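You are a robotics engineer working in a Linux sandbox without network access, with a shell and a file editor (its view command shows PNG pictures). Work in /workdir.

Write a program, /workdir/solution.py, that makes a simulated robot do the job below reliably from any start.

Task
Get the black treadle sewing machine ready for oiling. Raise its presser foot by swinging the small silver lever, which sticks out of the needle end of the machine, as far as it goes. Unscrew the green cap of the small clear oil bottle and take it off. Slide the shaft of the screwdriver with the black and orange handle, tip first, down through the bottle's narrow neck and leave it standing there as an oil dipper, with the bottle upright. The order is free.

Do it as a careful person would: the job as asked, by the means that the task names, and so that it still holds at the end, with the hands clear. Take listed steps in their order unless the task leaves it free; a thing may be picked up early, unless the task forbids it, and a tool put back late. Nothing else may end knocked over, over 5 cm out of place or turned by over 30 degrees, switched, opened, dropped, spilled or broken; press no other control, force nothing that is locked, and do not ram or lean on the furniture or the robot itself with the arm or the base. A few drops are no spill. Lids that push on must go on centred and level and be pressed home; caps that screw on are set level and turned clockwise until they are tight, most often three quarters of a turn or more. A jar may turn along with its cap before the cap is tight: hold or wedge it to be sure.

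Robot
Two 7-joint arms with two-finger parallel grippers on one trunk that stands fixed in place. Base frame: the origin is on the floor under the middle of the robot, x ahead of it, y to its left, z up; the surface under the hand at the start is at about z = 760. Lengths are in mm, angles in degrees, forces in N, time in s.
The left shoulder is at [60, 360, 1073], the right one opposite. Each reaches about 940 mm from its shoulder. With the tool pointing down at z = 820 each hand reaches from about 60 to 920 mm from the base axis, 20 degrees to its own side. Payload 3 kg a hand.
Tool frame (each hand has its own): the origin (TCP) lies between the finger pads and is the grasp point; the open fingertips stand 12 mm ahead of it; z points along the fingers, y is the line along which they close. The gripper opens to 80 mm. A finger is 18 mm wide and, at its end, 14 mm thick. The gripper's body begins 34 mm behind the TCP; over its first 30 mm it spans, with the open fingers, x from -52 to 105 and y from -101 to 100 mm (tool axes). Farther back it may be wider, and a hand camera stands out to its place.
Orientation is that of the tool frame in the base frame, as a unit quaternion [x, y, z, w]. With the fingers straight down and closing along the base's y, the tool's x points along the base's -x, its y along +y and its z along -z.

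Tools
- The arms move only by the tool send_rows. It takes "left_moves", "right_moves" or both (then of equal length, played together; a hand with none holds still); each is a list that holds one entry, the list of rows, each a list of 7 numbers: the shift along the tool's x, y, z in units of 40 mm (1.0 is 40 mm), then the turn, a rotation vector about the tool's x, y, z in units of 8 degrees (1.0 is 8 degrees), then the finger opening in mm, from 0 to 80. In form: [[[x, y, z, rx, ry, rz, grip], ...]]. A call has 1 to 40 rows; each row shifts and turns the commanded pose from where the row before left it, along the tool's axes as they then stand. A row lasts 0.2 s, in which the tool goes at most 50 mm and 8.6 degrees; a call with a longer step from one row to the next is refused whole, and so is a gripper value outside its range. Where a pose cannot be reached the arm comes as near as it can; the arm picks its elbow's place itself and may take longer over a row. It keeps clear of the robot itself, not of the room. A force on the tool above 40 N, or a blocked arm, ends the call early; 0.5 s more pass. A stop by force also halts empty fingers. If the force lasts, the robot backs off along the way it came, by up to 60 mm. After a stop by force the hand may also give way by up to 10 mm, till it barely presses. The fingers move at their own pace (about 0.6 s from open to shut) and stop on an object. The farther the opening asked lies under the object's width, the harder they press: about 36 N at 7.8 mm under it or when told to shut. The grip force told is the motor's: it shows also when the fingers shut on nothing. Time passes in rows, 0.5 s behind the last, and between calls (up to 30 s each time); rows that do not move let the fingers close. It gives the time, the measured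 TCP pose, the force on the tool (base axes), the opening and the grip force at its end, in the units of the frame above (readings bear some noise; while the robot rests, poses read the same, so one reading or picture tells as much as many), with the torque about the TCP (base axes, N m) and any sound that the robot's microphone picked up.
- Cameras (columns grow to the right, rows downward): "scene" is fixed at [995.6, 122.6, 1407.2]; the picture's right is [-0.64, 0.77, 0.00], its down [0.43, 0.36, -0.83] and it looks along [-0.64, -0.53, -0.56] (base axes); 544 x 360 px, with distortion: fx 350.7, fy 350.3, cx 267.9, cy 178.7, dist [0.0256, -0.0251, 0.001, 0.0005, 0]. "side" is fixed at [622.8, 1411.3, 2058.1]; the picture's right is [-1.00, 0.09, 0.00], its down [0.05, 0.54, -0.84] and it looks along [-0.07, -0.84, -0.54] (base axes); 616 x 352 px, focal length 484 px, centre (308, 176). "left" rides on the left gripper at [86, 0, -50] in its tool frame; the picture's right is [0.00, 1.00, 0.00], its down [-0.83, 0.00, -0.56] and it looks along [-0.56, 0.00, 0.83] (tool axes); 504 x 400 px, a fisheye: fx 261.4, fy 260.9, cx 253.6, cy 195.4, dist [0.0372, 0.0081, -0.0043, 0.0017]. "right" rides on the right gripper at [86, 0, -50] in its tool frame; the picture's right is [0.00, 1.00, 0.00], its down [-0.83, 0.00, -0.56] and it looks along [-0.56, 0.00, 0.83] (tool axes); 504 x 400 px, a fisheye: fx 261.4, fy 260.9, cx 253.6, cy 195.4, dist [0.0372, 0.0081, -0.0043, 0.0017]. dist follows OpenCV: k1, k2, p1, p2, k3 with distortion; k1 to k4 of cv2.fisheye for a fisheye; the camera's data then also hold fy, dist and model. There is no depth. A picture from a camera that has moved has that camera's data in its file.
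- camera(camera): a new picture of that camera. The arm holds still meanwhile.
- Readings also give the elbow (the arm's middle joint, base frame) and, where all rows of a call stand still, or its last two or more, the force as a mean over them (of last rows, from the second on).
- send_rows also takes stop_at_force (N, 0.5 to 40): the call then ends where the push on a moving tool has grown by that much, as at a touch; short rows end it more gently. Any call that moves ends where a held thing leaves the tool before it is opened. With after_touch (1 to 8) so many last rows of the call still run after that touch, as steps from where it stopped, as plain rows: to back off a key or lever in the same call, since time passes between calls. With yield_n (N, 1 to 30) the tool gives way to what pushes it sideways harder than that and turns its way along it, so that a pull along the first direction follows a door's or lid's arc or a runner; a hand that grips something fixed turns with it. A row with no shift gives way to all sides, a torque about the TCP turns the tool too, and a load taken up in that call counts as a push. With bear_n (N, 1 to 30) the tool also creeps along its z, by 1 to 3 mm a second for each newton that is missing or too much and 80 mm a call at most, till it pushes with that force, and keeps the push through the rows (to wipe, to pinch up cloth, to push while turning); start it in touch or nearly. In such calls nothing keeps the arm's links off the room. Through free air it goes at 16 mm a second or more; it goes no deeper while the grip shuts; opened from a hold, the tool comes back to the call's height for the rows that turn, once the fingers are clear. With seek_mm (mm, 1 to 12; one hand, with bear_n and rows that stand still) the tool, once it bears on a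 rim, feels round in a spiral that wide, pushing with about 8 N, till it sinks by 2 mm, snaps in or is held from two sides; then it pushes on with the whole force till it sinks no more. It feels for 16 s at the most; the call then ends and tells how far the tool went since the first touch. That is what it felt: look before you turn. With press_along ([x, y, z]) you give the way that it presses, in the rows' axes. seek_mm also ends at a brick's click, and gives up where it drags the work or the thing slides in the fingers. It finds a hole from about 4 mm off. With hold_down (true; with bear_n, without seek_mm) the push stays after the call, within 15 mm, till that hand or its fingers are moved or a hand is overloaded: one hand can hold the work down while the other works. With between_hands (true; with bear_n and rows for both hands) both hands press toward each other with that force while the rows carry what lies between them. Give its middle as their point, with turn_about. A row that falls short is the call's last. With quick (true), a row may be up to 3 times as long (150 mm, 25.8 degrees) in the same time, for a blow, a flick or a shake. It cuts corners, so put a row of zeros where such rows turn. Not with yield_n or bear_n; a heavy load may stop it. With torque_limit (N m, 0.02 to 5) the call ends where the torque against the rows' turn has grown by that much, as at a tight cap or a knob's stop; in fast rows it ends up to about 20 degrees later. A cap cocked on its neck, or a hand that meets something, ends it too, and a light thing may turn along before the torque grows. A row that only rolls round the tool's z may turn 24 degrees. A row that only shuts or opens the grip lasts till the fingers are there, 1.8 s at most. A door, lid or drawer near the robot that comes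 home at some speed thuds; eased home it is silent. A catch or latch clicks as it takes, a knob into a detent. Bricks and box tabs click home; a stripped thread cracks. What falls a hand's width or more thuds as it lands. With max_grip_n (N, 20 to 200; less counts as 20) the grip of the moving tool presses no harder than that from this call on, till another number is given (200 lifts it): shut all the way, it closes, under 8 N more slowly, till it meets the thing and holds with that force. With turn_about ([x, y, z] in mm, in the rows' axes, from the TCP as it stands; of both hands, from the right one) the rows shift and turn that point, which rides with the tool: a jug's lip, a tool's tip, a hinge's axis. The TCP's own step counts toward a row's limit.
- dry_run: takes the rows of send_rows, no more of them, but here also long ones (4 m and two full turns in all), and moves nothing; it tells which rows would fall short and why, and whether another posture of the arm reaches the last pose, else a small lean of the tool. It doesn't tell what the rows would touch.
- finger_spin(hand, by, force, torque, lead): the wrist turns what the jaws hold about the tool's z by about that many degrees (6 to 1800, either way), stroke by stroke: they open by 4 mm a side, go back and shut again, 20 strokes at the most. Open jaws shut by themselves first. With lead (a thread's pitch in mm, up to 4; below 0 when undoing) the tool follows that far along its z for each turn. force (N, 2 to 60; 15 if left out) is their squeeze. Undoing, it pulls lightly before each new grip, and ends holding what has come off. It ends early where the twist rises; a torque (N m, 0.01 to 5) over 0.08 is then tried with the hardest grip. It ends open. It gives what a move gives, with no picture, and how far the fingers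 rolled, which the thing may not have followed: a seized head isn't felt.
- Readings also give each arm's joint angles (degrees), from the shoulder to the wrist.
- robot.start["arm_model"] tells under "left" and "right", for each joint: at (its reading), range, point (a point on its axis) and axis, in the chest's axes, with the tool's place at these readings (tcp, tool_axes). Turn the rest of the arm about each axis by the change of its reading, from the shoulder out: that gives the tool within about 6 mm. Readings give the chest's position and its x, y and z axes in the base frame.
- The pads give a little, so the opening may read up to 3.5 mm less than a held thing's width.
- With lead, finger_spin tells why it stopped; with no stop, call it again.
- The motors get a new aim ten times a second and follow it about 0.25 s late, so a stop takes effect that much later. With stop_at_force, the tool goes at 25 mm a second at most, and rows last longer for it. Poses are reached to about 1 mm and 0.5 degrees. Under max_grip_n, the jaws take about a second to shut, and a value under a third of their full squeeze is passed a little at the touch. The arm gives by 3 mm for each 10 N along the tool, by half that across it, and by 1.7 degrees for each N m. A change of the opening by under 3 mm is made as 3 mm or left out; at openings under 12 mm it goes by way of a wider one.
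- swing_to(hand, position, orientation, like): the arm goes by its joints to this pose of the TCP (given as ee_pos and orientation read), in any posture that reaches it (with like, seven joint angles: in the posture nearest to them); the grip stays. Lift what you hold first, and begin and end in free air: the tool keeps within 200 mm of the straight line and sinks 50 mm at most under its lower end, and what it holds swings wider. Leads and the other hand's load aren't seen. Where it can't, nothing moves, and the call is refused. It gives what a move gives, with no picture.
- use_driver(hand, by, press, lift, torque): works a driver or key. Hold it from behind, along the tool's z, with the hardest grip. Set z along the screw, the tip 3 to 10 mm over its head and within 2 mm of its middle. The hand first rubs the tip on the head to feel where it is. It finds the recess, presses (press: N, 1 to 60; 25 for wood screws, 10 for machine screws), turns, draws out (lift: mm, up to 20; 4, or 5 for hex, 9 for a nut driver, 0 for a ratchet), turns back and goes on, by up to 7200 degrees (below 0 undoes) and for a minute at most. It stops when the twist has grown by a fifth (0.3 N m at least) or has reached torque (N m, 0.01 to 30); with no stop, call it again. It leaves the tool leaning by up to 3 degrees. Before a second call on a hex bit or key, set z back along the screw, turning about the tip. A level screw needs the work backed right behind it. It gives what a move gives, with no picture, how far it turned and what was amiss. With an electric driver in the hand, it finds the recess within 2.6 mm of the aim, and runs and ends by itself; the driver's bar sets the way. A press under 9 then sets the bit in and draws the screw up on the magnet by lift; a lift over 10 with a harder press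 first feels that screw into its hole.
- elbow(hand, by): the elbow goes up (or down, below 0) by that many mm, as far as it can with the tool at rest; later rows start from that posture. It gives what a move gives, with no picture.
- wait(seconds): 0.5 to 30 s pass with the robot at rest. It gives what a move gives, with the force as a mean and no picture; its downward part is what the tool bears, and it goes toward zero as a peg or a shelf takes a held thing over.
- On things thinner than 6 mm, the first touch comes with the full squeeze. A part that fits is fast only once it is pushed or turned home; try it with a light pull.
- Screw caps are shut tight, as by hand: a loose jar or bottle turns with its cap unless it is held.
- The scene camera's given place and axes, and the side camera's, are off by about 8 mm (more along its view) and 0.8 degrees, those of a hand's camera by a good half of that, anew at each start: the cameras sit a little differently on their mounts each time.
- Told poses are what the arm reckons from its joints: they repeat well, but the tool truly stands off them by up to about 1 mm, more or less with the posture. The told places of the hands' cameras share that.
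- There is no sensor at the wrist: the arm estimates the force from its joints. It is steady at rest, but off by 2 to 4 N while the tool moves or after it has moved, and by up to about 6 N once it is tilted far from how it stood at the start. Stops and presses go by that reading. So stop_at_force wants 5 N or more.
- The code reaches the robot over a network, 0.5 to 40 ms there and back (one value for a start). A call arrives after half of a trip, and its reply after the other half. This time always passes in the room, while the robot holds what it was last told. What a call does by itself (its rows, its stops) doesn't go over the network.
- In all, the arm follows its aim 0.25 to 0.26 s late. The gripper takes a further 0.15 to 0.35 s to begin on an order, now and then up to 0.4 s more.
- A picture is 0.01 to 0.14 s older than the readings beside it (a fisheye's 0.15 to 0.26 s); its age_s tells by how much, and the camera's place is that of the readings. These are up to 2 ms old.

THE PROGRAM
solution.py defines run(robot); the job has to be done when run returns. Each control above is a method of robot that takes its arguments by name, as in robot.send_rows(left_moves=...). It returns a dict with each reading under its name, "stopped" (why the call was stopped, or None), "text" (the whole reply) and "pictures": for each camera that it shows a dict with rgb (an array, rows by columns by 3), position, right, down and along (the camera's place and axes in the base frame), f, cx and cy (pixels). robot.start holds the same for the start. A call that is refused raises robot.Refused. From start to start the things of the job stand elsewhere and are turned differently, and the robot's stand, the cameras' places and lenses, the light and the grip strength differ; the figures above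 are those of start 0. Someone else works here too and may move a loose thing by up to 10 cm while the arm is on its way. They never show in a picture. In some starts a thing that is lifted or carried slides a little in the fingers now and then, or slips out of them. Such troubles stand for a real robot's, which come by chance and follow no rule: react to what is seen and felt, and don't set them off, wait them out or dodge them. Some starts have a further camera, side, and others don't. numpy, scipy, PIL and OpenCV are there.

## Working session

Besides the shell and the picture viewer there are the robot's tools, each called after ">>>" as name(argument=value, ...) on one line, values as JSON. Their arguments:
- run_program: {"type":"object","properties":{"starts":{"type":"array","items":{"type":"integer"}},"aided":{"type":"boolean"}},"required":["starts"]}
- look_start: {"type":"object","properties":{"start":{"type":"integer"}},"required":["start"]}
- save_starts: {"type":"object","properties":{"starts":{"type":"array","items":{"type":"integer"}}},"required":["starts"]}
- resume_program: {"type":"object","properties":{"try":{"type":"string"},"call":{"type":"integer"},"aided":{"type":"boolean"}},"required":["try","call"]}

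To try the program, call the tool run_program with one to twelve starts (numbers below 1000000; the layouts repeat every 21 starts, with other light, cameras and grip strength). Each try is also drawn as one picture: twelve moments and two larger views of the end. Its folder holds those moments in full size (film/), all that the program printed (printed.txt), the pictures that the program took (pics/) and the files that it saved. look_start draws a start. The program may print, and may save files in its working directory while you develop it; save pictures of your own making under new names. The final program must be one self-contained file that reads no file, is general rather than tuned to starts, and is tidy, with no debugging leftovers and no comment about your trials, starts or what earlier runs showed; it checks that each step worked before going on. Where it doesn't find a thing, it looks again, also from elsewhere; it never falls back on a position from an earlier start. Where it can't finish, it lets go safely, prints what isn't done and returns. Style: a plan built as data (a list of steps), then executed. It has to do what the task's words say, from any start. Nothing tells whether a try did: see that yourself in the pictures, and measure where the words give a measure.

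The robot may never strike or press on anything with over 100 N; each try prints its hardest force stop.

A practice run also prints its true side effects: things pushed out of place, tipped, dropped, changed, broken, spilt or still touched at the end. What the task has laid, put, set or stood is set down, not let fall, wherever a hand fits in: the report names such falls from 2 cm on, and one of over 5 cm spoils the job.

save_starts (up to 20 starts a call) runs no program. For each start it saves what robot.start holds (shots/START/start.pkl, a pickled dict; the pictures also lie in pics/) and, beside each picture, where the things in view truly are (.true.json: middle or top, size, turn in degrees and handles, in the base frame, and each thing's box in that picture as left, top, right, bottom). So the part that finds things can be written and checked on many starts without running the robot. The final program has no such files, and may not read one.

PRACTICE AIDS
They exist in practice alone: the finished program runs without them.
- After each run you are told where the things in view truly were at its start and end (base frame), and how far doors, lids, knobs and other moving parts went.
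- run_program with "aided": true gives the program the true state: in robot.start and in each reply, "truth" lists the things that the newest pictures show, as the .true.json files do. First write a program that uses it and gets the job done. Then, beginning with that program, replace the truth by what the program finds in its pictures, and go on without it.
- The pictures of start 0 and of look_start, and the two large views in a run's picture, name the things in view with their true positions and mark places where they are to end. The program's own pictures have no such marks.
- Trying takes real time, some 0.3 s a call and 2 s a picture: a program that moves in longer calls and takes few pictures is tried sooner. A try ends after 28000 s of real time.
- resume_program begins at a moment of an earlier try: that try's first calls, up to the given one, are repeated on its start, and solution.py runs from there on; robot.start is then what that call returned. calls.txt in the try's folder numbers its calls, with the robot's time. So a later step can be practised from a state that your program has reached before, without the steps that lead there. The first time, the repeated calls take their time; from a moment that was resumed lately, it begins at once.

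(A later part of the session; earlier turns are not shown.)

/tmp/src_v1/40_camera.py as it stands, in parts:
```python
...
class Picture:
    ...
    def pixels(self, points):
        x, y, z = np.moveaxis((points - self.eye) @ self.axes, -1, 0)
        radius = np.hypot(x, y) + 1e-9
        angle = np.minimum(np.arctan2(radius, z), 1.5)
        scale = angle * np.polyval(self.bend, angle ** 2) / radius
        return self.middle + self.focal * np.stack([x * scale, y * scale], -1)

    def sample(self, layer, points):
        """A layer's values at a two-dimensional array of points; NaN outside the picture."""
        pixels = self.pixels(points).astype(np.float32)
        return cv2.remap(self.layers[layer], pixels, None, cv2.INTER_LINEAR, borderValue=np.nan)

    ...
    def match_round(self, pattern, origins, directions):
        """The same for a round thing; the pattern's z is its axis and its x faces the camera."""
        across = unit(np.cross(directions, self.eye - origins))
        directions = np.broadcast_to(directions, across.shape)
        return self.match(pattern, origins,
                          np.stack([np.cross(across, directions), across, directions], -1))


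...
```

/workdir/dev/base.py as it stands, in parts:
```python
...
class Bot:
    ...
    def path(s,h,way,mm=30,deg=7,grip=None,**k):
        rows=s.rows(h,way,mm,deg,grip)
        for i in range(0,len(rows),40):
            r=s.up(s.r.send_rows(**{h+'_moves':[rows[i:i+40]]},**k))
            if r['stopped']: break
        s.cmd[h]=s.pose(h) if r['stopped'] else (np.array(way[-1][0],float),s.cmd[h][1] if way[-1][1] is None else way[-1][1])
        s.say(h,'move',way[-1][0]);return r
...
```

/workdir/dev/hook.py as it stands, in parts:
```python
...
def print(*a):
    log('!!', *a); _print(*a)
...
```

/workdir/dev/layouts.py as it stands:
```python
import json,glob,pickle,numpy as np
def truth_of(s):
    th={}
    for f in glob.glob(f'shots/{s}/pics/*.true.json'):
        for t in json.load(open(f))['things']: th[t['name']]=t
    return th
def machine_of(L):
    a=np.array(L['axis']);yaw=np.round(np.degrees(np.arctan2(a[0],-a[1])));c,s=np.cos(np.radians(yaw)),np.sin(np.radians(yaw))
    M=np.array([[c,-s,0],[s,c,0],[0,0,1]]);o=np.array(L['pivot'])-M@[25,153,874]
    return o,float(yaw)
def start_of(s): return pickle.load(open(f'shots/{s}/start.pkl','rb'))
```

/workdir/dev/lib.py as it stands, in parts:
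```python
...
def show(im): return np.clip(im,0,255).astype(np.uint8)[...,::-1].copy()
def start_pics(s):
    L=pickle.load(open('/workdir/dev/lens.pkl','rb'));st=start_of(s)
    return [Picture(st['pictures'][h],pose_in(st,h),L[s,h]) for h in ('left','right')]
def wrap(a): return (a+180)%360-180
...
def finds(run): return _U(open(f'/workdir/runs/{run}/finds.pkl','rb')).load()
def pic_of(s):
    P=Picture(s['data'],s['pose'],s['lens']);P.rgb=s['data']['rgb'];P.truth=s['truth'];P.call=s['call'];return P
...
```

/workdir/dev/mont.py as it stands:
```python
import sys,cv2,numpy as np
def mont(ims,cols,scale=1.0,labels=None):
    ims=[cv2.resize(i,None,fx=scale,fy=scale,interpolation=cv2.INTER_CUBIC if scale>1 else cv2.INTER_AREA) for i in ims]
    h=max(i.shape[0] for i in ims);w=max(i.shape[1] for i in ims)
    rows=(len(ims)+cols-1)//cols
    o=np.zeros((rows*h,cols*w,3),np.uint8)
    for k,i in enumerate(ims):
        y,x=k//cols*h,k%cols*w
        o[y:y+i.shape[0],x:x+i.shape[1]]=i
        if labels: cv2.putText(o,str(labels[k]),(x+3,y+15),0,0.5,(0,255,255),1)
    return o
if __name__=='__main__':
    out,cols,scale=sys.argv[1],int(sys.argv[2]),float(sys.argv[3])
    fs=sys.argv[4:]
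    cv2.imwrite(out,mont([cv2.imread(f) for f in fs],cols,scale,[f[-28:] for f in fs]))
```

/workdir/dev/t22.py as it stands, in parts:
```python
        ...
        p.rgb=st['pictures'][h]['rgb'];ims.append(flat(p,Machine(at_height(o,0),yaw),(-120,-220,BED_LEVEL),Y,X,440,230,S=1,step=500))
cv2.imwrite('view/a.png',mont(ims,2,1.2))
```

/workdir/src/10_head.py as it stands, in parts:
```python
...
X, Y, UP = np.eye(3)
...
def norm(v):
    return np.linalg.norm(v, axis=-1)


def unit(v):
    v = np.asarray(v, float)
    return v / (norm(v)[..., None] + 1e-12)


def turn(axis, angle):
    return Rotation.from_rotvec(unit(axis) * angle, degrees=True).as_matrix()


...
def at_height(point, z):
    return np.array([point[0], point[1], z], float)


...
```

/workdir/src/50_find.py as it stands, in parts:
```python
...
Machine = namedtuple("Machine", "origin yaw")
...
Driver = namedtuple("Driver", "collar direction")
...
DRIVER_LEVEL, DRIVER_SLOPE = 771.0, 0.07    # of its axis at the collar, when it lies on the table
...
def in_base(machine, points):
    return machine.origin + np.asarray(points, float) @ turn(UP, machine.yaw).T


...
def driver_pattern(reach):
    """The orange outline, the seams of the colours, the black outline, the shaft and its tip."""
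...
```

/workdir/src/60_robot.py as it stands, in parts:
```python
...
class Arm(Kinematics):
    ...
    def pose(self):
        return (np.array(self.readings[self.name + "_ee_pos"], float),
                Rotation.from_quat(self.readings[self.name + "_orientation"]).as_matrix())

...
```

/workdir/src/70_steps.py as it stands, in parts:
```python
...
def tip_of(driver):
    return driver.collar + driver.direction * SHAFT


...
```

```bash
cd /workdir && for s in 0 1 3 4 5 6 7 9 13 16; do echo "--- $s"; grep -h 'find_machine' runs/016_start$s/log.txt | sed 's/array//g' | tr '\n' ' '; echo; grep -h ' 12 \[' runs/016_start$s/log.txt | grep send_ | cut -c1-110 | head -5; done
```

```text
--- 0
   > find_machine 0 ('err', ([-1.9, -8.6]), -0.9)    > find_machine 3 ('err', ([ 1.4, -1.4]), -0.1) 
15 29.5 R194 r send_ 14 12 [ 632.4 -463.7  877.7] w 80.2 F [ 1.  -0.8 -0.6]  stopped in row 12 (right hand): t
--- 1
   > find_machine 0 ('err', ([-5.9, -4. ]), -0.1)    > find_machine 3 ('err', ([-0.6,  6.7]), -0.0) 
18 35.6 R222 l send_ 13 12 [827.2 193.5 879.5] w 80.1 F [-3.   0.3 -0.1]  stopped in row 13 (left hand): the f
--- 3
   > find_machine 0 ('err', ([-3. , -1.5]), -0.5)    > find_machine 3 ('err', ([-4.5, -1.4]), -0.4)    > find_machine 4 ('err', ([-4.,  1.]), -0.4)    > find_machine 5 ('err', ([-4.1,  1.8]), -0.4) 
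16 27.1 R207 r send_ 13 12 [ 815.6 -107.4  826.2] w 80.0 F [-6.3 -3.9  6.8]   heard: click
30 49.7 R427 r send_ 13 12 [ 816.2 -104.5  827. ] w 80.0 F [-5.9 -2.3  8.1]   
45 73.1 R661 r send_ 13 12 [ 815.5 -103.3  826.7] w 80.0 F [ 0.2 -3.1 -0.8]  stopped in row 13 (right hand): t
--- 4
   > find_machine 0 ('err', ([-4.5, -1.2]), -0.4)    > find_machine 3 ('err', ([-2.8,  0.7]), -0.3) 
18 37.5 R238 r send_ 15 12 [ 705.4 -380.2  876.9] w 80.2 F [-3.6  0.8 -2.4]  stopped in row 15 (right hand): t
--- 5
   > find_machine 0 ('err', ([-9.5,  2.4]), -0.2)    > find_machine 3 ('err', ([-5.3,  4.8]), -0.4)    > find_machine 4 ('err', ([3.8, 3.4]), -0.6) 
15 31.8 R242 l send_ 13 12 [833.7 249.9 864.8] w 79.5 F [-6.3  1.   6.8]   heard: click
23 54.8 R472 l send_ 13 12 [838.  253.7 871.6] w 79.9 F [-1.3  0.8  1.5]  stopped in row 11 (left hand): the f
--- 6
   > find_machine 0 ('err', ([-4.8, -0.2]), -0.4)    > find_machine 3 ('err', ([-3.2,  2.7]), -0.1) 
19 38.8 R273 r send_ 14 12 [ 815.3 -227.1  885.8] w 79.8 F [-3.1 -0.5  0.5]  stopped in row 14 (right hand): t
--- 7
   > find_machine 0 ('err', ([-3.7, -0.5]), -0.1)    > find_machine 3 ('err', ([-3.4, -0.4]), -0.5) 
15 36.1 R247 r send_ 15 12 [ 818.3 -134.8  884.4] w 79.9 F [ 0.2  1.5 -0.8]  stopped in row 15 (right hand): t
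--- 9
   > find_machine 0 ('err', ([-0.6, -1.4]), -0.2)    > find_machine 6 ('err', ([-3.1, 13.1]), 0.3)    > find_machine 7 ('err', ([-3.3, 11.9]), 0.3)    > find_machine 8 ('err', ([-2.7, 11.4]), 0.2)    > find_machine 9 ('err', ([-2.5, 11.7]), 0.0) 
31 54.3 R422 l send_ 15 12 [845.4 229.8 859.8] w 79.9 F [-0.7  3.1  0.3]   heard: click
44 85.9 R729 l send_ 14 12 [852.2 227.8 865.9] w 79.9 F [-0.6  0.8  0.3]   
54 111.4 R968 l send_ 14 12 [848.2 233.8 865.9] w 79.9 F [-1.5  1.  -1.8]   
64 136.3 R1206 l send_ 14 12 [847.2 233.7 865.8] w 79.9 F [-1.1  0.2 -0.3]   
--- 13
   > find_machine 0 ('err', ([-3.1,  1.2]), 0.0)    > find_machine 3 ('err', ([-2.4,  0.1]), -0.2) 
17 31.3 R200 r send_ 14 12 [ 764.2 -158.7  872. ] w 79.2 F [-3.8 -2.9  5.1]  stopped in row 14 (right hand): t
--- 16
   > find_machine 0 ('err', ([-4.1, -3.6]), 0.0)    > find_machine 3 ('err', ([-5.6, 13.9]), 0.0)    > find_machine 4 ('err', ([-0.8, -1.1]), 0.1) 
13 27.6 R172 l send_ 13 12 [ 753.2 -150.8  843.7] w 80.0 F [ 1.4  1.  -0.6]   heard: click
21 49.0 R360 l send_ 14 12 [ 763.3 -162.9  871.2] w 79.6 F [-1.1  2.2  2.7]  stopped in row 13 (left hand): th
```

```bash
cd /workdir && cat > dev/v1.py <<'E'
from lib import *
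F=finds('016_start9')
ims=[]
for k in (2,3,4,5,6,13,14,15):
    for s in F[k]['pictures'][-1:]:
        im=show(s['data']['rgb']);cv2.putText(im,str(k),(5,20),0,.7,(0,255,0),2);ims.append(im)
cv2.imwrite('view/a.png',np.vstack([np.hstack(ims[:4]),np.hstack(ims[4:])]))
E
python dev/v1.py
```

```text
(no output)
```

View /workdir/view/a.png

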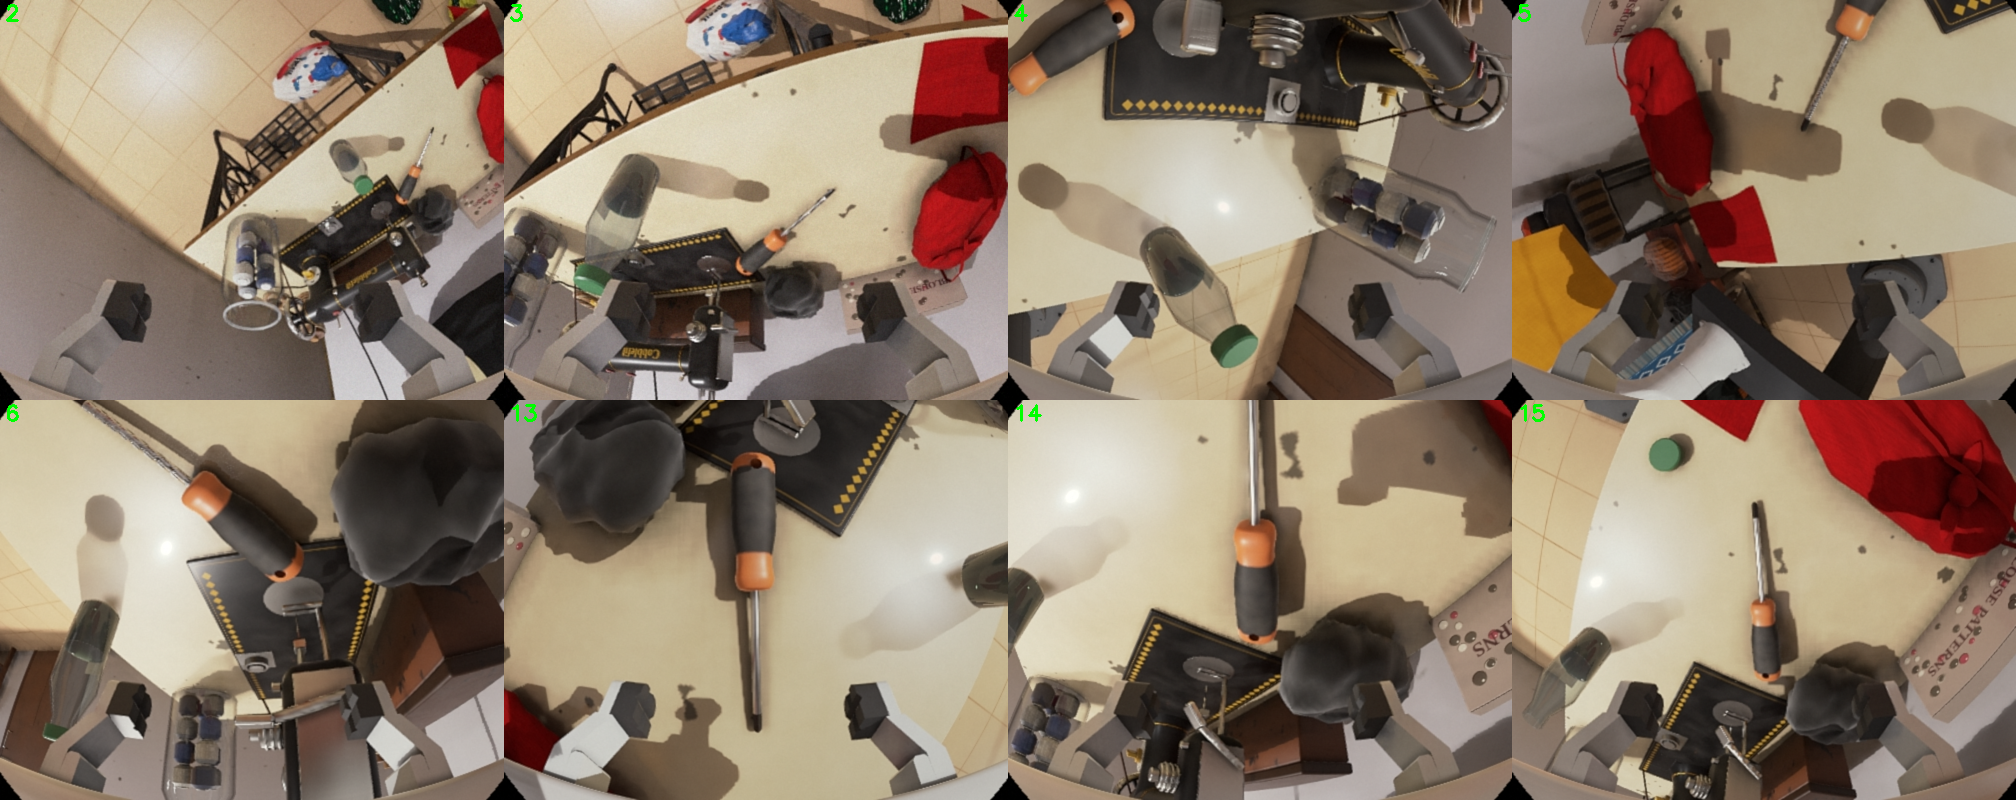

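```bash
cd /workdir && cat >> dev/lib.py <<'E'
def tdriver(T,z=0):
    D=T['D'];c=np.array(D['centre'],float);h=np.array(D['handles'][0],float)
    if c[2]<800: return Driver(at_height(c,DRIVER_LEVEL),unit(at_height(unit(c-h),0)-UP*DRIVER_SLOPE))
    return Driver(c+z*3.9,unit(c-h))
def tmachine(T):
    L=T['L'];a=L['axis'];yaw=float(np.round(np.degrees(np.arctan2(a[0],-a[1]))))
    return Machine(at_height(np.array(L['pivot'])-turn(UP,yaw)@[25,153,874],0),yaw)
def merr(r,t): return None if r is None else np.append(((in_base(r,[25,153,0])-in_base(t,[25,153,0]))@turn(UP,t.yaw))[:2],r.yaw-t.yaw)
def all_finds(name,pat='0[1-9][0-9]_start*'):
    for d in sorted(glob.glob('/workdir/runs/'+pat)):
        if int(os.path.basename(d)[:3])<16 or not os.path.exists(d+'/finds.pkl'): continue
        for k,f in enumerate(finds(os.path.basename(d))):
            if f['name']==name: yield os.path.basename(d),k,f
E
cat > dev/v2.py <<'E'
from lib import *
F=finds('016_start9')
for k in (2,3,4,5,13,14,15):
    f=F[k];Ps=[pic_of(s) for s in f['pictures']];t=tdriver(f['truth']);P=Ps[-1]
    pts=t.collar+np.outer([-95,-60,-20,-13,-6],t.direction)
    print(k,'orange',P.sample('orange',pts[None])[0], 'rgb',[P.rgb[int(v),int(u)] for u,v in P.pixels(pts[2:4]) if 0<v<400 and 0<u<504],'table',P.sample('orange',(pts+np.cross(t.direction,UP)*30)[None])[0])
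    print('   parts',[ [round(float(P.match_round([p],t.collar[None],t.direction)[0]),2) for p in driver_pattern(r)] for r in (6,3,2)])
E
python dev/v2.py
```

```text
2 orange [0.9 0.1 1.1 1.1 1.2] rgb [array([224, 162, 112], dtype=uint8), array([223, 154, 105], dtype=uint8)] table [0.4 0.4 0.4 0.3 0.3]
   parts [[0.52, 0.44, 0.73, 0.2, 0.85], [0.34, 0.27, 0.73, 0.21, 0.78], [0.25, 0.2, 0.65, 0.19, 0.69]]
3 orange [0.2 0.1 1.1 1.3 1.5] rgb [array([231, 161, 103], dtype=uint8), array([223, 146,  98], dtype=uint8)] table [0.3 0.4 0.4 0.4 0.3]
   parts [[0.33, 0.35, 0.32, 0.29, 0.77], [0.25, 0.24, 0.35, 0.26, 0.72], [0.21, 0.18, 0.32, 0.25, 0.66]]
4 orange [1.6 0.2 1.4 1.3 1.4] rgb [array([195, 120,  69], dtype=uint8), array([197, 124,  75], dtype=uint8)] table [nan 0.5 0.4 nan nan]
   parts [[0.41, 0.66, 0.38, 0.0, 0.0], [0.35, 0.69, 0.52, 0.0, 0.0], [0.29, 0.7, 0.51, 0.0, 0.0]]
5 orange [nan nan 1.2 1.1 1.3] rgb [array([194, 127,  76], dtype=uint8), array([191, 126,  80], dtype=uint8)] table [nan nan 0.3 0.3 0.3]
   parts [[0.3, 0.31, 0.08, 0.28, 0.76], [0.28, 0.36, 0.09, 0.49, 0.63], [0.21, 0.3, 0.09, 0.27, 0.43]]
13 orange [1.  0.2 1.2 1.2 1.4] rgb [array([202, 135,  89], dtype=uint8), array([202, 135,  90], dtype=uint8)] table [0.4 0.6 0.4 0.4 0.4]
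   parts [[0.48, 0.78, 0.2, 0.57, 0.97], [0.55, 0.53, 0.38, 0.6, 0.74], [0.45, 0.43, 0.42, 0.47, 0.77]]
14 orange [0.3 0.2 1.4 1.3 1.6] rgb [array([214, 132,  80], dtype=uint8), array([217, 140,  93], dtype=uint8)] table [0.4 0.7 0.6 0.4 0.4]
   parts [[0.27, 0.32, 0.48, 0.48, 0.0], [0.3, 0.23, 0.61, 0.51, 0.0], [0.27, 0.2, 0.44, 0.41, 0.0]]
15 orange [0.4 0.2 1.3 1.3 1.6] rgb [array([209, 133,  83], dtype=uint8), array([208, 133,  85], dtype=uint8)] table [0.4 0.6 0.5 0.4 0.4]
   parts [[0.47, 0.47, 0.54, 0.58, 0.94], [0.37, 0.37, 0.5, 0.56, 0.88], [0.28, 0.29, 0.29, 0.53, 0.89]]
```

```bash
cd /workdir && cat > dev/mkset.py <<'E'
from lib import *
S=[];seen=set()
for d in sorted(glob.glob('/workdir/runs/0[1-9][0-9]_start*')):
    n=os.path.basename(d)
    if int(n[:3])<16 or not os.path.exists(d+'/finds.pkl'): continue
    last=None
    for k,f in enumerate(finds(n)):
        for s in f['pictures']:
            key=(n,tuple(np.round(s['pose'][0]/6)),tuple(np.round(np.array(s['truth']['D']['centre'])/8)) if 'D' in s['truth'] else 0)
            if key in seen or (n,s['call']) in seen: continue
            seen.add(key);seen.add((n,s['call']))
            S.append(dict(run=n,k=k,name=f['name'],s=s,truth=f['truth']))
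pickle.dump(S,open('/workdir/dev/set.pkl','wb'));print(len(S))
from collections import Counter;print(Counter(x['name'] for x in S))
E
python dev/mkset.py; cat dev/t21.py; cat dev/layouts.py | head -40
```

```text
141
Counter({'find_lying_driver': 34, 'find_raised_driver': 33, 'find_machine': 25, 'find_cap': 21, 'find_oil': 17, 'find_neck': 11})
from lib import *
for s in range(int(sys.argv[1]),int(sys.argv[2])):
    P=start_pics(s);T=truth_of(s);o,yaw=machine_of(T['treadle machine foot lever']);M=turn(UP,yaw)
    m=find_machine(P);mt=Machine(at_height(o,0),yaw)
    print(s,m and ((in_base(m,[25,153,0])-in_base(mt,[25,153,0]))@M)[:2].round().astype(int),m and round(m.yaw-yaw,1),m and round(max(float(machine_score([p],bed_pattern()[:1])(np.array([[*m.origin[:2],m.yaw]]))[0]) for p in P),2),end=' | ')
import json,glob,pickle,numpy as np
def truth_of(s):
    th={}
    for f in glob.glob(f'shots/{s}/pics/*.true.json'):
        for t in json.load(open(f))['things']: th[t['name']]=t
    return th
def machine_of(L):
    a=np.array(L['axis']);yaw=np.round(np.degrees(np.arctan2(a[0],-a[1])));c,s=np.cos(np.radians(yaw)),np.sin(np.radians(yaw))
    M=np.array([[c,-s,0],[s,c,0],[0,0,1]]);o=np.array(L['pivot'])-M@[25,153,874]
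    return o,float(yaw)
def start_of(s): return pickle.load(open(f'shots/{s}/start.pkl','rb'))
```

```bash
cd /workdir && cut -c1-170 runs/016_start3/log.txt | grep -v ' swing ' | sed -n '/== look into the neck/,$p'; echo; echo =========; cut -c1-170 runs/016_start13/log.txt | grep -v ' swing ' | sed -n '/== look into the neck/,$p' | head -120
```

```text
== look into the neck
   travel a good view 613 best 76
94 158.5 R1697 l camer   [ 647.7 -102.   955.6] w 79.7 F [-2.6  0.9  0.6]   
   > find_neck 8 ('err', array([-0.1, -0. ,  0. ]))
== pick up the screwdriver
   travel the screwdriver 20 best 89
99 164.6 R1751 l camer   [692.1  51.7 886.5] w 79.7 F [ 1.4  0.4 -0.2]   
   > find_lying_driver 9 ('err', array([-3.4, -0.6, -0.9]), 'tip', array([-3.8,  0.4, -0.9]))
100 166.1 R1765 l send_ 4  [687.3  50.5 811.6] w 55.7 F [-1.4  2.8  0.2]   
      truth D [662.0, -37.0, 768.0] yaw -156.0 tilt 157  [[713.0, -14.0, 775.0]]
101 168.0 R1785 l send_ 7 9 [687.3  51.2 776.3] w 55.7 F [-0.7  3.8 -0.5]   
102 169.7 R1803 l send_ 2  [687.1  51.3 776.5] w 0.0 F [-0.2  4.3 -0.9]   
!! pick up the screwdriver: the screwdriver did not come between the fingers
== pick up the screwdriver
   travel the screwdriver 20 best 93
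103 173.0 R1837 l send_ 2  [687.2  51.3 776.5] w 56.0 F [-0.1  4.2 -0.9]   
104 175.3 R1864 l send_ 9  [687.   51.9 886.8] w 56.0 F [-0.1  0.9 -1.7]   
106 177.6 R1889 l send_ 2  [705.   58.6 884.9] w 80.0 F [-0.4  1.9 -1.7]   
108 178.7 R1902 l camer   [705.1  58.6 884.9] w 80.0 F [-0.4  1.9 -1.7]   
   > find_lying_driver 10 ('err', array([-6. , -1. , -0.9]), 'tip', array([-6.9,  0.9, -0.9]))
!! pick up the screwdriver: the screwdriver is not where it was
== pick up the screwdriver
!! pick up the screwdriver: there is no better place for the screwdriver
== pick up the screwdriver
!! pick up the screwdriver: there is no better place for the screwdriver
== pick up the screwdriver
!! pick up the screwdriver: there is no better place for the screwdriver
== pick up the screwdriver
!! pick up the screwdriver: there is no better place for the screwdriver
== pick up the screwdriver
!! pick up the screwdriver: there is no better place for the screwdriver
== pick up the screwdriver
!! pick up the screwdriver: there is no better place for the screwdriver
== pick up the screwdriver
!! pick up the screwdriver: there is no better place for the screwdriver
== pick up the screwdriver
!! pick up the screwdriver: there is no better place for the screwdriver
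== clear the hands
!! Not done: pick up the screwdriver; stand the screwdriver in the bottle

=========
== look into the neck
   travel a good view 730 best 73
60 108.6 R1251 r camer   [614.5 -54.2 957.8] w 79.9 F [ 0.6 -1.8  1. ]   
   > find_neck 6 ('err', array([-1.1, -0.4,  0. ]))
== pick up the screwdriver
   travel the screwdriver 1 best 12
65 120.4 R1367 l send_ 2  [772.5  28.6 857.3] w 79.9 F [-2.9  3.2 -0.1]   
67 121.4 R1382 l camer   [772.5  28.5 857.3] w 79.9 F [-2.8  3.2 -0.1]   
   > find_lying_driver 7 ('err', array([ 0.2, -1.2, -0.9]), 'tip', array([ 1.3, -1.2, -0.9]))
68 122.8 R1398 l send_ 4  [775.  -20.9 800.5] w 56.1 F [-5.1  2.2  0.2]   
69 124.7 R1419 l send_ 7 9 [774.7 -42.9 775.2] w 56.1 F [-2.9  4.9  4.8]   
70 126.2 R1436 l send_ 2  [774.2 -43.4 775.2] w 26.7 F [-6.7  4.4  4.1]   
71 127.9 R1458 l send_ 5  [773.8 -27.5 816.8] w 26.7 F [-2.   4.1 -0.7]   
      truth D [773.0, -13.0, 817.0] yaw 91.0 tilt 0  [[774.0, -70.0, 816.0]]
   travel a place for the screwdriver 1 best 50
72 129.6 R1483 l send_ 6  [744.9  -4.5 814.8] w 26.7 F [-1.1  3.7 -1.5]   
      truth D [738.0, 7.0, 815.0] yaw 121.0 tilt 0  [[767.0, -41.0, 815.0]]
73 130.7 R1498 l send_ 3  [744.8  -4.4 785.1] w 26.7 F [-2.1  2.5 -0.3]   
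      truth D [737.0, 7.0, 785.0] yaw 121.0 tilt 0  [[767.0, -41.0, 785.0]]
74 133.0 R1526 l send_ 9 7 [745.3  -5.  775.1] w 26.7 F [-3.   3.   2.2]   
      truth D [738.0, 7.0, 775.0] yaw 121.0 tilt 0  [[767.0, -41.0, 775.0]]
75 134.9 R1551 l send_ 2  [745.3  -5.  775.1] w 55.4 F [-2.1  3.8 -0.9]   
76 136.6 R1575 l send_ 6  [722.3  33.6 828.3] w 55.4 F [-1.9  1.1 -1.2]   
   travel the screwdriver 1 best 43
83 147.5 R1708 r camer   [779.6 -63.  884.7] w 79.9 F [ 0.9 -0.6  0.7]   
   > find_lying_driver 8 ('err', array([-0.2,  0.7, -0.9]), 'tip', array([ 0.7,  1.2, -0.9]))
84 149.0 R1728 r send_ 4  [772.3 -50.3 811.7] w 56.1 F [ 0.  -1.1  0.8]   
85 150.9 R1750 r send_ 7 9 [769.3 -45.7 775.9] w 56.1 F [0.9 0.1 1.2]   
86 152.4 R1768 r send_ 2  [769.3 -45.7 776.1] w 33.0 F [ 0.4 -0.2  1.2]   
87 153.9 R1788 r send_ 5  [771.7 -48.9 825.6] w 33.0 F [-1.  -0.8 -2.1]   
      truth D [740.0, 4.0, 825.0] yaw 121.0 tilt 0  [[769.0, -45.0, 825.0]]
== stand the screwdriver in the bottle
   travel the bottle's neck 1 best 84
88 162.0 R1888 r send_ 26  [ 650.4  -81.8 1093.5] w 33.0 F [ 2.4 -0.7 -1.2]   
      truth D [649.0, -85.0, 1032.0] yaw -120.0 tilt 86  [[651.0, -81.0, 1089.0]]
92 166.8 R1942 r camer   [ 650.   -81.9 1093.7] w 33.0 F [ 1.9 -1.6 -1.4]   
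94 167.8 R1956 l camer   [ 608.1   70.4 1007.1] w 55.4 F [-3.2  3.3  0.8]   
   > find_oil 9 ('err', array([ 0.8, -2.2,  0. ]))
   > find_raised_driver 10 ('err', array([1.1, 1.8, 0. ]), 'tip', array([ 7.6, 10.6,  0.4]))
95 169.0 R1969 r send_ 2  [ 654.3  -77.1 1094.1] w 33.0 F [ 1.1 -1.8 -1.3]   
      truth D [650.0, -85.0, 1033.0] yaw -121.0 tilt 81  [[654.0, -77.0, 1089.0]]
97 170.0 R1981 r camer   [ 654.2  -77.2 1093.9] w 33.0 F [ 1.2 -2.  -1.4]   
99 171.1 R1996 l camer   [ 608.1   70.3 1007.1] w 55.4 F [-3.5  2.9 -0.2]   
   > find_oil 11 ('err', array([ 0.7, -2.3,  0. ]))
   > find_raised_driver 12 ('err', array([ 2.2,  5.2, -0.1]), 'tip', array([ 7.6, 17.9, -0.4]))
100 172.1 R2008 r send_ 1  [ 653.4  -77.9 1093.1] w 33.0 F [ 1.7 -0.8 -1.5]   
      truth D [648.0, -88.0, 1033.0] yaw -119.0 tilt 79  [[654.0, -78.0, 1088.0]]
102 173.1 R2022 r camer   [ 653.4  -77.7 1093.3] w 33.0 F [ 1.8 -0.8 -1.5]   
104 174.2 R2035 l camer   [ 608.1   70.3 1007.1] w 55.4 F [-4.6  2.7 -0.8]   
   > find_oil 13 ('err', array([ 0.8, -2.2,  0. ]))
   > find_raised_driver 14 ('err', array([-0.9, -0.5,  0.4]), 'tip', array([-1.2,  2. ,  0.1]))
105 175.7 R2052 r send_ 3  [ 652.2  -78.5 1093.4] w 33.0 F [ 1.2 -1.3 -0.4]   
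      truth D [651.0, -83.0, 1032.0] yaw -103.0 tilt 86  [[653.0, -78.0, 1088.0]]
107 176.7 R2066 r camer   [ 652.3  -78.6 1093.4] w 33.0 F [ 1.2 -1.2 -0.3]   
109 177.7 R2078 l camer   [ 608.1   70.4 1007.1] w 55.4 F [-4.   3.1  0.9]   
   > find_oil 15 ('err', array([ 1. , -2.2,  0. ]))
   > find_raised_driver 16 ('err', array([ 0.1,  0.5, -0. ]), 'tip', array([3.8, 9. , 0.2]))
110 178.9 R2092 r send_ 2  [ 653.9  -75.7 1093.7] w 33.0 F [ 0.3 -2.3 -1.4]   
      truth D [651.0, -84.0, 1033.0] yaw -111.0 tilt 82  [[654.0, -76.0, 1089.0]]
112 179.9 R2104 r camer   [ 653.8  -75.6 1093.8] w 33.0 F [ 0.2 -2.1 -1.3]   
114 180.9 R2117 l camer   [ 608.1   70.4 1007.1] w 55.4 F [-4.2  2.4  0.8]   
   > find_oil 17 ('err', array([ 0.8, -2.1,  0. ]))
   > find_raised_driver 18 ('err', array([ 1.1,  2.3, -0.4]), 'tip', array([ 6.2, 10.4, -0.6]))
115 182.0 R2128 r send_ 1  [ 653.7  -77.2 1093.2] w 33.0 F [ 1.1 -1.3 -0.5]   
      truth D [649.0, -86.0, 1033.0] yaw -120.0 tilt 81  [[654.0, -77.0, 1088.0]]
!! stand the screwdriver in the bottle: the tip does not stay over the neck
== stand the screwdriver in the bottle
   travel the bottle's neck 1 best 110
118 188.7 R2196 r send_ 2  [ 653.1  -77.9 1093.5] w 33.0 F [ 0.5 -0.6 -0.2]   
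122 192.6 R2239 r camer   [ 653.1  -77.6 1094.2] w 33.0 F [ 0.6 -1.5 -0.9]   
124 193.6 R2252 l camer   [ 609.3   69.9 1006.6] w 55.4 F [-2.7  2.7  1.1]   
   > find_oil 19 ('err', array([ 0.9, -3.1,  0. ]))
   > find_raised_driver 20 ('err', array([0.4, 0.4, 0.8]), 'tip', array([4.1, 6.6, 0.4]))
125 194.6 R2262 r send_ 1  [ 653.6  -77.  1092.9] w 33.0 F [ 0.2 -1.8 -1. ]   
      truth D [650.0, -84.0, 1032.0] yaw -118.0 tilt 83  [[654.0, -77.0, 1088.0]]
127 195.6 R2274 r camer   [ 653.6  -76.8 1093. ] w 33.0 F [ 0.4 -2.2 -1.2]   
129 196.6 R2285 l camer   [ 609.4   69.8 1006.6] w 55.4 F [-3.6  3.   2.1]   
   > find_oil 21 ('err', array([ 1., -3.,  0.]))
   > find_raised_driver 22 ('err', array([2.2, 3.6, 0.5]), 'tip', array([ 7.8, 13.9,  0.4]))
130 197.7 R2297 r send_ 1  [ 652.2  -77.1 1092.9] w 33.0 F [ 0.9 -2.3 -1.4]   
      truth D [648.0, -87.0, 1032.0] yaw -116.0 tilt 80  [[652.0, -77.0, 1088.0]]
132 198.7 R2310 r camer   [ 652.2  -77.  1093. ] w 33.0 F [ 0.8 -2.1 -1.4]   
134 199.7 R2323 l camer   [ 609.4   69.8 1006.6] w 55.4 F [-4.3  2.9  1.3]   
   > find_oil 23 ('err', array([ 1. , -3.4,  0. ]))
   > find_raised_driver 24 ('err', array([0. , 1.7, 0.5]), 'tip', array([ 2. , 10.6, -0.3]))
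135 200.7 R2334 r send_ 1  [ 653.   -76.3 1093.7] w 33.0 F [ 0.5 -2.7 -2.1]   
      truth D [649.0, -84.0, 1033.0] yaw -115.0 tilt 82  [[653.0, -76.0, 1089.0]]
137 201.7 R2349 r camer   [ 653.   -76.3 1093.6] w 33.0 F [ 0.5 -2.6 -2.2]   
139 202.7 R2361 l camer   [ 609.4   69.7 1006.6] w 55.4 F [-5.3  2.7  0.8]   
   > find_oil 25 ('err', array([ 1. , -3.3,  0. ]))
   > find_raised_driver 26 ('err', array([3.6, 3.7, 0.6]), 'tip', array([10.5, 14.7,  0.2]))
140 203.8 R2371 r send_ 1  [ 652.1  -77.5 1092.6] w 33.0 F [ 1.8 -1.4 -1. ]   
      truth D [647.0, -87.0, 1032.0] yaw -120.0 tilt 79  [[652.0, -78.0, 1087.0]]
142 204.8 R2383 r camer   [ 652.   -77.4 1092.7] w 33.0 F [ 1.8 -1.4 -1. ]   
144 205.8 R2393 l camer   [ 609.4   69.8 1006.6] w 55.4 F [-5.4  2.7  0.9]   
   > find_oil 27 ('err', array([ 0.9, -2.8,  0. ]))
   > find_raised_driver 28 ('err', array([-1. , -0.6,  0.2]), 'tip', array([-2.8,  1. ,  0.1]))
145 207.2 R2408 r send_ 3  [ 651.9  -77.8 1094.2] w 33.0 F [ 1.9 -2.  -1.5]   
      truth D [651.0, -82.0, 1033.0] yaw -102.0 tilt 86  [[652.0, -77.0, 1089.0]]
!! stand the screwdriver in the bottle: the tip does not stay over the neck
== stand the screwdriver in the bottle
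   travel the bottle's neck 1 best 107
148 213.9 R2472 r send_ 2  [ 651.7  -78.2 1093.6] w 33.0 F [ 1.3 -1.2 -0.9]   
152 218.6 R2523 r camer   [ 650.9  -78.  1093.9] w 33.0 F [ 1.9 -1.9 -0.4]   
154 219.6 R2534 l camer   [ 607.6   71.3 1007.2] w 55.4 F [-4.1  4.2 -0.4]   
   > find_oil 29 ('err', array([ 0.5, -2.6,  0. ]))
   > find_raised_driver 30 ('err', array([ 0.1,  0.6, -0.7]), 'tip', array([ 2.5,  7.5, -0.5]))
155 220.9 R2547 r send_ 2  [ 652.8  -76.4 1094.2] w 33.0 F [ 0.5 -1.4 -0.7]   
      truth D [650.0, -84.0, 1033.0] yaw -113.0 tilt 82  [[653.0, -76.0, 1089.0]]
157 221.9 R2559 r camer   [ 652.9  -76.4 1094. ] w 33.0 F [ 0.5 -1.4 -0.4]   
159 222.9 R2570 l camer   [ 607.6   71.1 1007.2] w 55.4 F [-3.7  3.1  0.4]   
   > find_oil 31 ('err', array([ 0.8, -2.6,  0. ]))
   > find_raised_driver 32 ('err', array([1.6, 3.8, 0. ]), 'tip', array([ 6.8, 15. , -0.3]))
160 224.0 R2581 r send_ 1  [ 653.5  -77.9 1093.4] w 33.0 F [ 1.  -0.5  0.2]   
      truth D [649.0, -87.0, 1033.0] yaw -118.0 tilt 80  [[653.0, -78.0, 1088.0]]
162 225.0 R2592 r camer   [ 653.5  -77.9 1093.6] w 33.0 F [ 1.  -0.5  0.3]   
164 226.0 R2602 l camer   [ 607.6   71.  1007.2] w 55.4 F [-4.3  3.2 -0.2]   
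   > find_oil 33 ('err', array([ 0.4, -2.7,  0. ]))
   > find_raised_driver 34 ('err', array([5. , 4.3, 0.6]), 'tip', array([12.8, 15.3,  0.1]))
165 227.1 R2611 r send_ 1  [ 652.5  -78.2 1092.2] w 33.0 F [ 1.4 -0.1  0.5]   
```

```bash
cd /workdir && cat > dev/v3.py <<'E'
from lib import *
last=None
for run,k,f in all_finds('find_raised_driver'):
    if run=='016_start13' and k>16: continue
    Ps=[pic_of(s) for s in f['pictures']];g=Driver(*f['args'][0]);p,r=Ps[0].pose
    t=tdriver(f['truth'],r[:,2]);fd=f['found'] and Driver(*f['found'])
    e=lambda d:None if d is None else np.concatenate([(d.collar-t.collar)@r,(tip_of(d)-tip_of(t))@r])
    print(run,k,'true grip',(t.collar-p)@r,np.round(t.direction@r,2).tolist(),'guess',e(g),'found',e(fd),'obs',[(round(float(norm(P.eye-t.collar))),round(float(abs(unit(P.eye-t.collar)@r[:,1])),2)) for P in Ps[1:]])
E
python dev/v3.py
```

```text
016_start0 9 true grip [-48.8   0.7  -3. ] [-0.98, 0.02, -0.17] guess [-1.5 -0.7 -0.  -2.5 -2.6  7. ] found [ 0.1 -0.1 -1.3 -0.9 -2.5  6.4] obs [(244, 0.98)]
016_start0 10 true grip [-56.2   2.6  64.6] [-0.97, 0.15, -0.21] guess [  0.6  -2.1   0.7  -2.5 -18.3  12.8] found [ 0.6 -0.7 -3.2 -0.3 -3.2 -0.7] obs [(264, 0.9)]
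016_start1 9 true grip [55.6 -0.4 25.5] [0.95, -0.01, 0.32] guess [ 0.1  0.3  1.7 -3.2  1.3 10.1] found [-1.6  0.6  2.3 -4.   2.2  8.7] obs [(271, 0.95)]
016_start1 10 true grip [30.  -1.5 91.6] [0.96, -0.08, 0.26] guess [-2.9  2.   0.4 -7.  10.8 13.3] found [ -9.9   1.1  15.7 -20.    2.9  40.2] obs [(260, 0.98)]
016_start1 12 true grip [ 17.2  -6.7 175. ] [-0.78, 0.56, 0.27] guess [ 4.5  1.7 -1.2 14.   7.  10.7] found [ 0.4  0.3 -0.4  3.3 -0.6  8.4] obs []
016_start13 10 true grip [60.8  0.1 15.1] [0.99, 0.01, 0.15] guess [-0.8 -0.2  1.6 -2.6 -1.  10.5] found [-0.5 -0.   2.  -4.8 -1.2 19.2] obs [(249, 0.86)]
016_start13 12 true grip [60.5 -0.5 15.3] [0.99, -0.01, 0.17] guess [-0.2  0.6  1.8 -4.2  1.5 17.3] found [-1.7  0.7  5.3 -7.3  2.4 25. ] obs [(250, 0.87)]
016_start13 14 true grip [60.4 -0.3 14.9] [0.99, 0.01, 0.16] guess [-1.7  0.5  5.7 -7.4  0.3 26.5] found [-0.   0.5 -1.  -1.9  2.1  7.8] obs [(252, 0.86)]
016_start13 16 true grip [60.6  0.2 14.6] [0.99, 0.01, 0.15] guess [-0.2  0.1 -0.7 -2.2  1.6  8.9] found [-0.1  0.2  0.5 -3.8  1.2 16.1] obs [(249, 0.87)]
016_start4 8 true grip [ 59.9  97.  226.7] [-0.97, -0.05, 0.26] guess [-243.9 -190.6  -94.8 -126.3 -185.6  -20.7] found None obs []
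016_start4 16 true grip [-49.2   0.3   4.5] [-1.0, 0.0, -0.0] guess [-0.8 -0.2  1.4 -0.5 -0.4  8.7] found None obs [(240, 0.98)]
016_start4 18 true grip [-49.2  -0.6   4.5] [-1.0, -0.02, -0.01] guess [-0.8  0.5  1.4 -0.6  2.1  9.1] found [-0.  -0.4  1.2  0.2 -2.6  8.4] obs [(241, 0.98)]
016_start4 20 true grip [-48.9   0.3   4.3] [-1.0, 0.0, -0.0] guess [-0.3 -1.2  1.3 -0.  -5.5  7.9] found [ 1.  -2.7  0.   1.3 -6.6  8.2] obs [(240, 0.98)]
016_start4 21 true grip [-43.6  -1.8  76.4] [-1.0, 0.01, -0.0] guess [ 1.4 -0.2  1.1  1.8 -4.3  9.4] found [-2.2  1.2 -0.5 -2.1  1.9  4.6] obs [(264, 0.91)]
016_start5 13 true grip [-49.4   0.2   4.5] [-1.0, 0.0, -0.0] guess [-0.5 -0.1  1.3 -0.2 -0.3  8.5] found [-0.8  0.9  1.1 -0.5  3.3  8.3] obs [(247, 0.98)]
016_start5 15 true grip [-49.2   0.7   4.3] [-1.0, 0.0, -0.0] guess [-1.1  0.4  1.2 -0.8  2.7  8.5] found [-1.1  0.9  1.3 -0.8  3.4  8.5] obs [(247, 0.98)]
016_start5 16 true grip [-47.   -0.1  73.3] [-1.0, 0.01, 0.02] guess [ 1.3  1.6 -0.6  1.5  3.   4.6] found [-3.6 -0.9  1.7 -3.3 -3.4  8.5] obs [(271, 0.89)]
016_start6 11 true grip [-58.3   1.3  -4.5] [-0.98, 0.02, -0.19] guess [-3.7 -1.3  0.3 -4.9 -3.   8.7] found [-2.7 -8.  -3.7 -4.1 -8.   5.7] obs [(306, 0.82)]
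016_start6 13 true grip [-58.2   1.5  -4.2] [-0.98, 0.02, -0.19] guess [-3.1 -8.2 -3.9 -4.5 -8.3  6. ] found [-3.8 -9.  -4.7 -5.1 -9.9  4. ] obs [(315, 0.83)]
016_start6 15 true grip [-57.9   0.6  -3.7] [-0.99, -0.0, -0.17] guess [-3.9 -8.3 -5.4 -4.8 -7.2  1. ] found [-2.7 -8.1 -5.3 -3.6 -7.3  1.7] obs [(316, 0.82)]
016_start6 17 true grip [-58.1   1.1  -3.8] [-0.98, -0.0, -0.18] guess [-2.5 -8.4 -5.1 -3.6 -7.6  2.9] found [-3.3 -7.9 -4.4 -4.5 -6.1  4.6] obs [(314, 0.82)]
016_start6 19 true grip [-57.8   1.5  -4.2] [-0.98, 0.01, -0.18] guess [-3.6 -8.4 -4.  -4.8 -7.3  4.8] found [-3.6 -8.1 -4.  -4.8 -6.1  4.6] obs [(314, 0.82)]
016_start6 21 true grip [-57.7   0.6  -4. ] [-0.98, -0.01, -0.18] guess [-3.8 -7.2 -4.1 -5.  -3.6  4.5] found [-3.3 -7.5 -4.2 -4.5 -5.2  5. ] obs [(316, 0.81)]
016_start6 23 true grip [-57.5   1.3  -4.5] [-0.98, 0.01, -0.19] guess [-3.3 -8.1 -3.7 -4.7 -7.9  6.2] found [-3.5 -7.3 -4.1 -5.  -5.6  7.4] obs [(317, 0.82)]
016_start6 25 true grip [-57.9   1.7  -3.7] [-0.98, 0.02, -0.19] guess [-3.2 -7.7 -4.9 -4.8 -6.4  6.8] found [-4.1 -8.2 -4.3 -5.4 -7.5  5.4] obs [(313, 0.82)]
016_start6 26 true grip [-69.4  -4.1  64. ] [-0.98, 0.16, -0.08] guess [  0.5  -2.9   0.8  -0.6 -16.9  -0.6] found [-5.6 -0.8 -0.9 -5.8 -1.1  2.4] obs [(334, 0.77)]
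016_start7 9 true grip [-48.2   0.3   4.4] [-1.0, -0.0, 0.0] guess [-1.1 -0.2  2.  -0.8 -0.   8.9] found [-0.2  0.1  0.4  0.1 -0.6  7.7] obs [(269, 0.9)]
016_start7 10 true grip [-45.   -1.   75.8] [-1.0, -0.01, 0.02] guess [ 1.2  0.6 -1.1  1.5  0.5  4.4] found [ 1.8  8.  -1.9  2.2 17.5  0.6] obs [(261, 0.93)]
```

View /workdir/runs/016_start3/film.png

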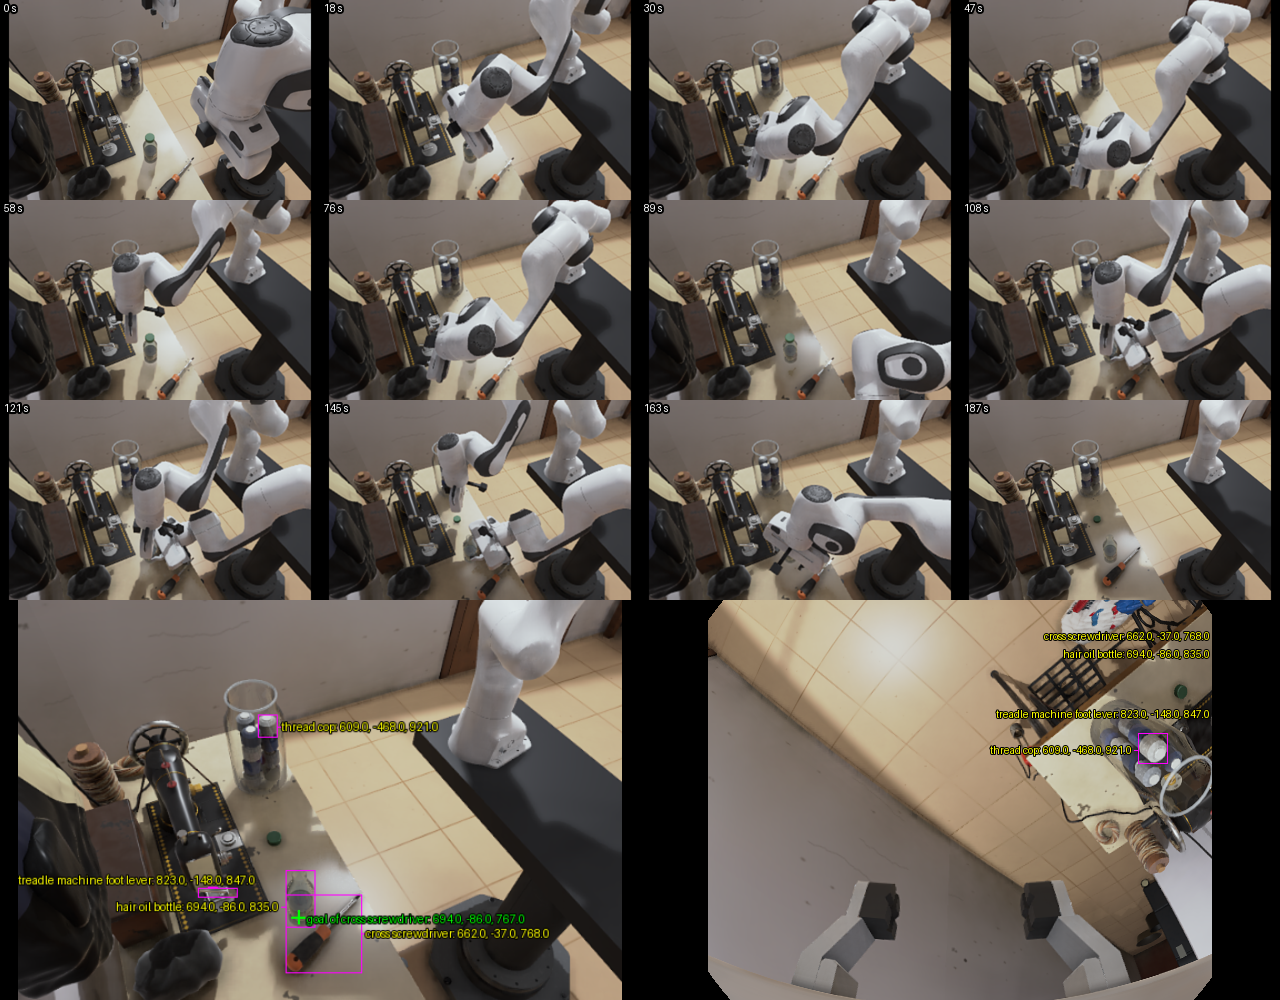

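```bash
cd /workdir && sed -i 's/    return Driver(c+z\*3.9,unit(c-h))/    c=c+z*3.9;return Driver(c,unit(c-h))/' dev/lib.py && cat > dev/v4.py <<'E'
from lib import *
def over(P,ds):
    im=show(P.rgb*1.15);S=2;im=cv2.resize(im,None,fx=S,fy=S,interpolation=cv2.INTER_CUBIC)
    for d,col in ds:
        if d is None: continue
        pts=P.pixels(d.collar+np.outer(np.linspace(-104,102,30),d.direction))
        for u,v in pts: cv2.circle(im,(int((u+.5)*S),int((v+.5)*S)),1,col,-1)
    return im
rows=[]
for a in sys.argv[1:]:
    run,k=a.split(':');f=finds(run)[int(k)];Ps=[pic_of(s) for s in f['pictures']];t=tdriver(f['truth'],Ps[0].pose[1][:,2])
    rows.append(np.hstack([over(P,[(t,(0,255,0)),(f['found'] and Driver(*f['found']),(255,0,255))]) for P in Ps]))
cv2.imwrite('view/a.png',np.vstack(rows))
E
python dev/v4.py 016_start13:12 016_start6:11
```

```text
(no output)
```

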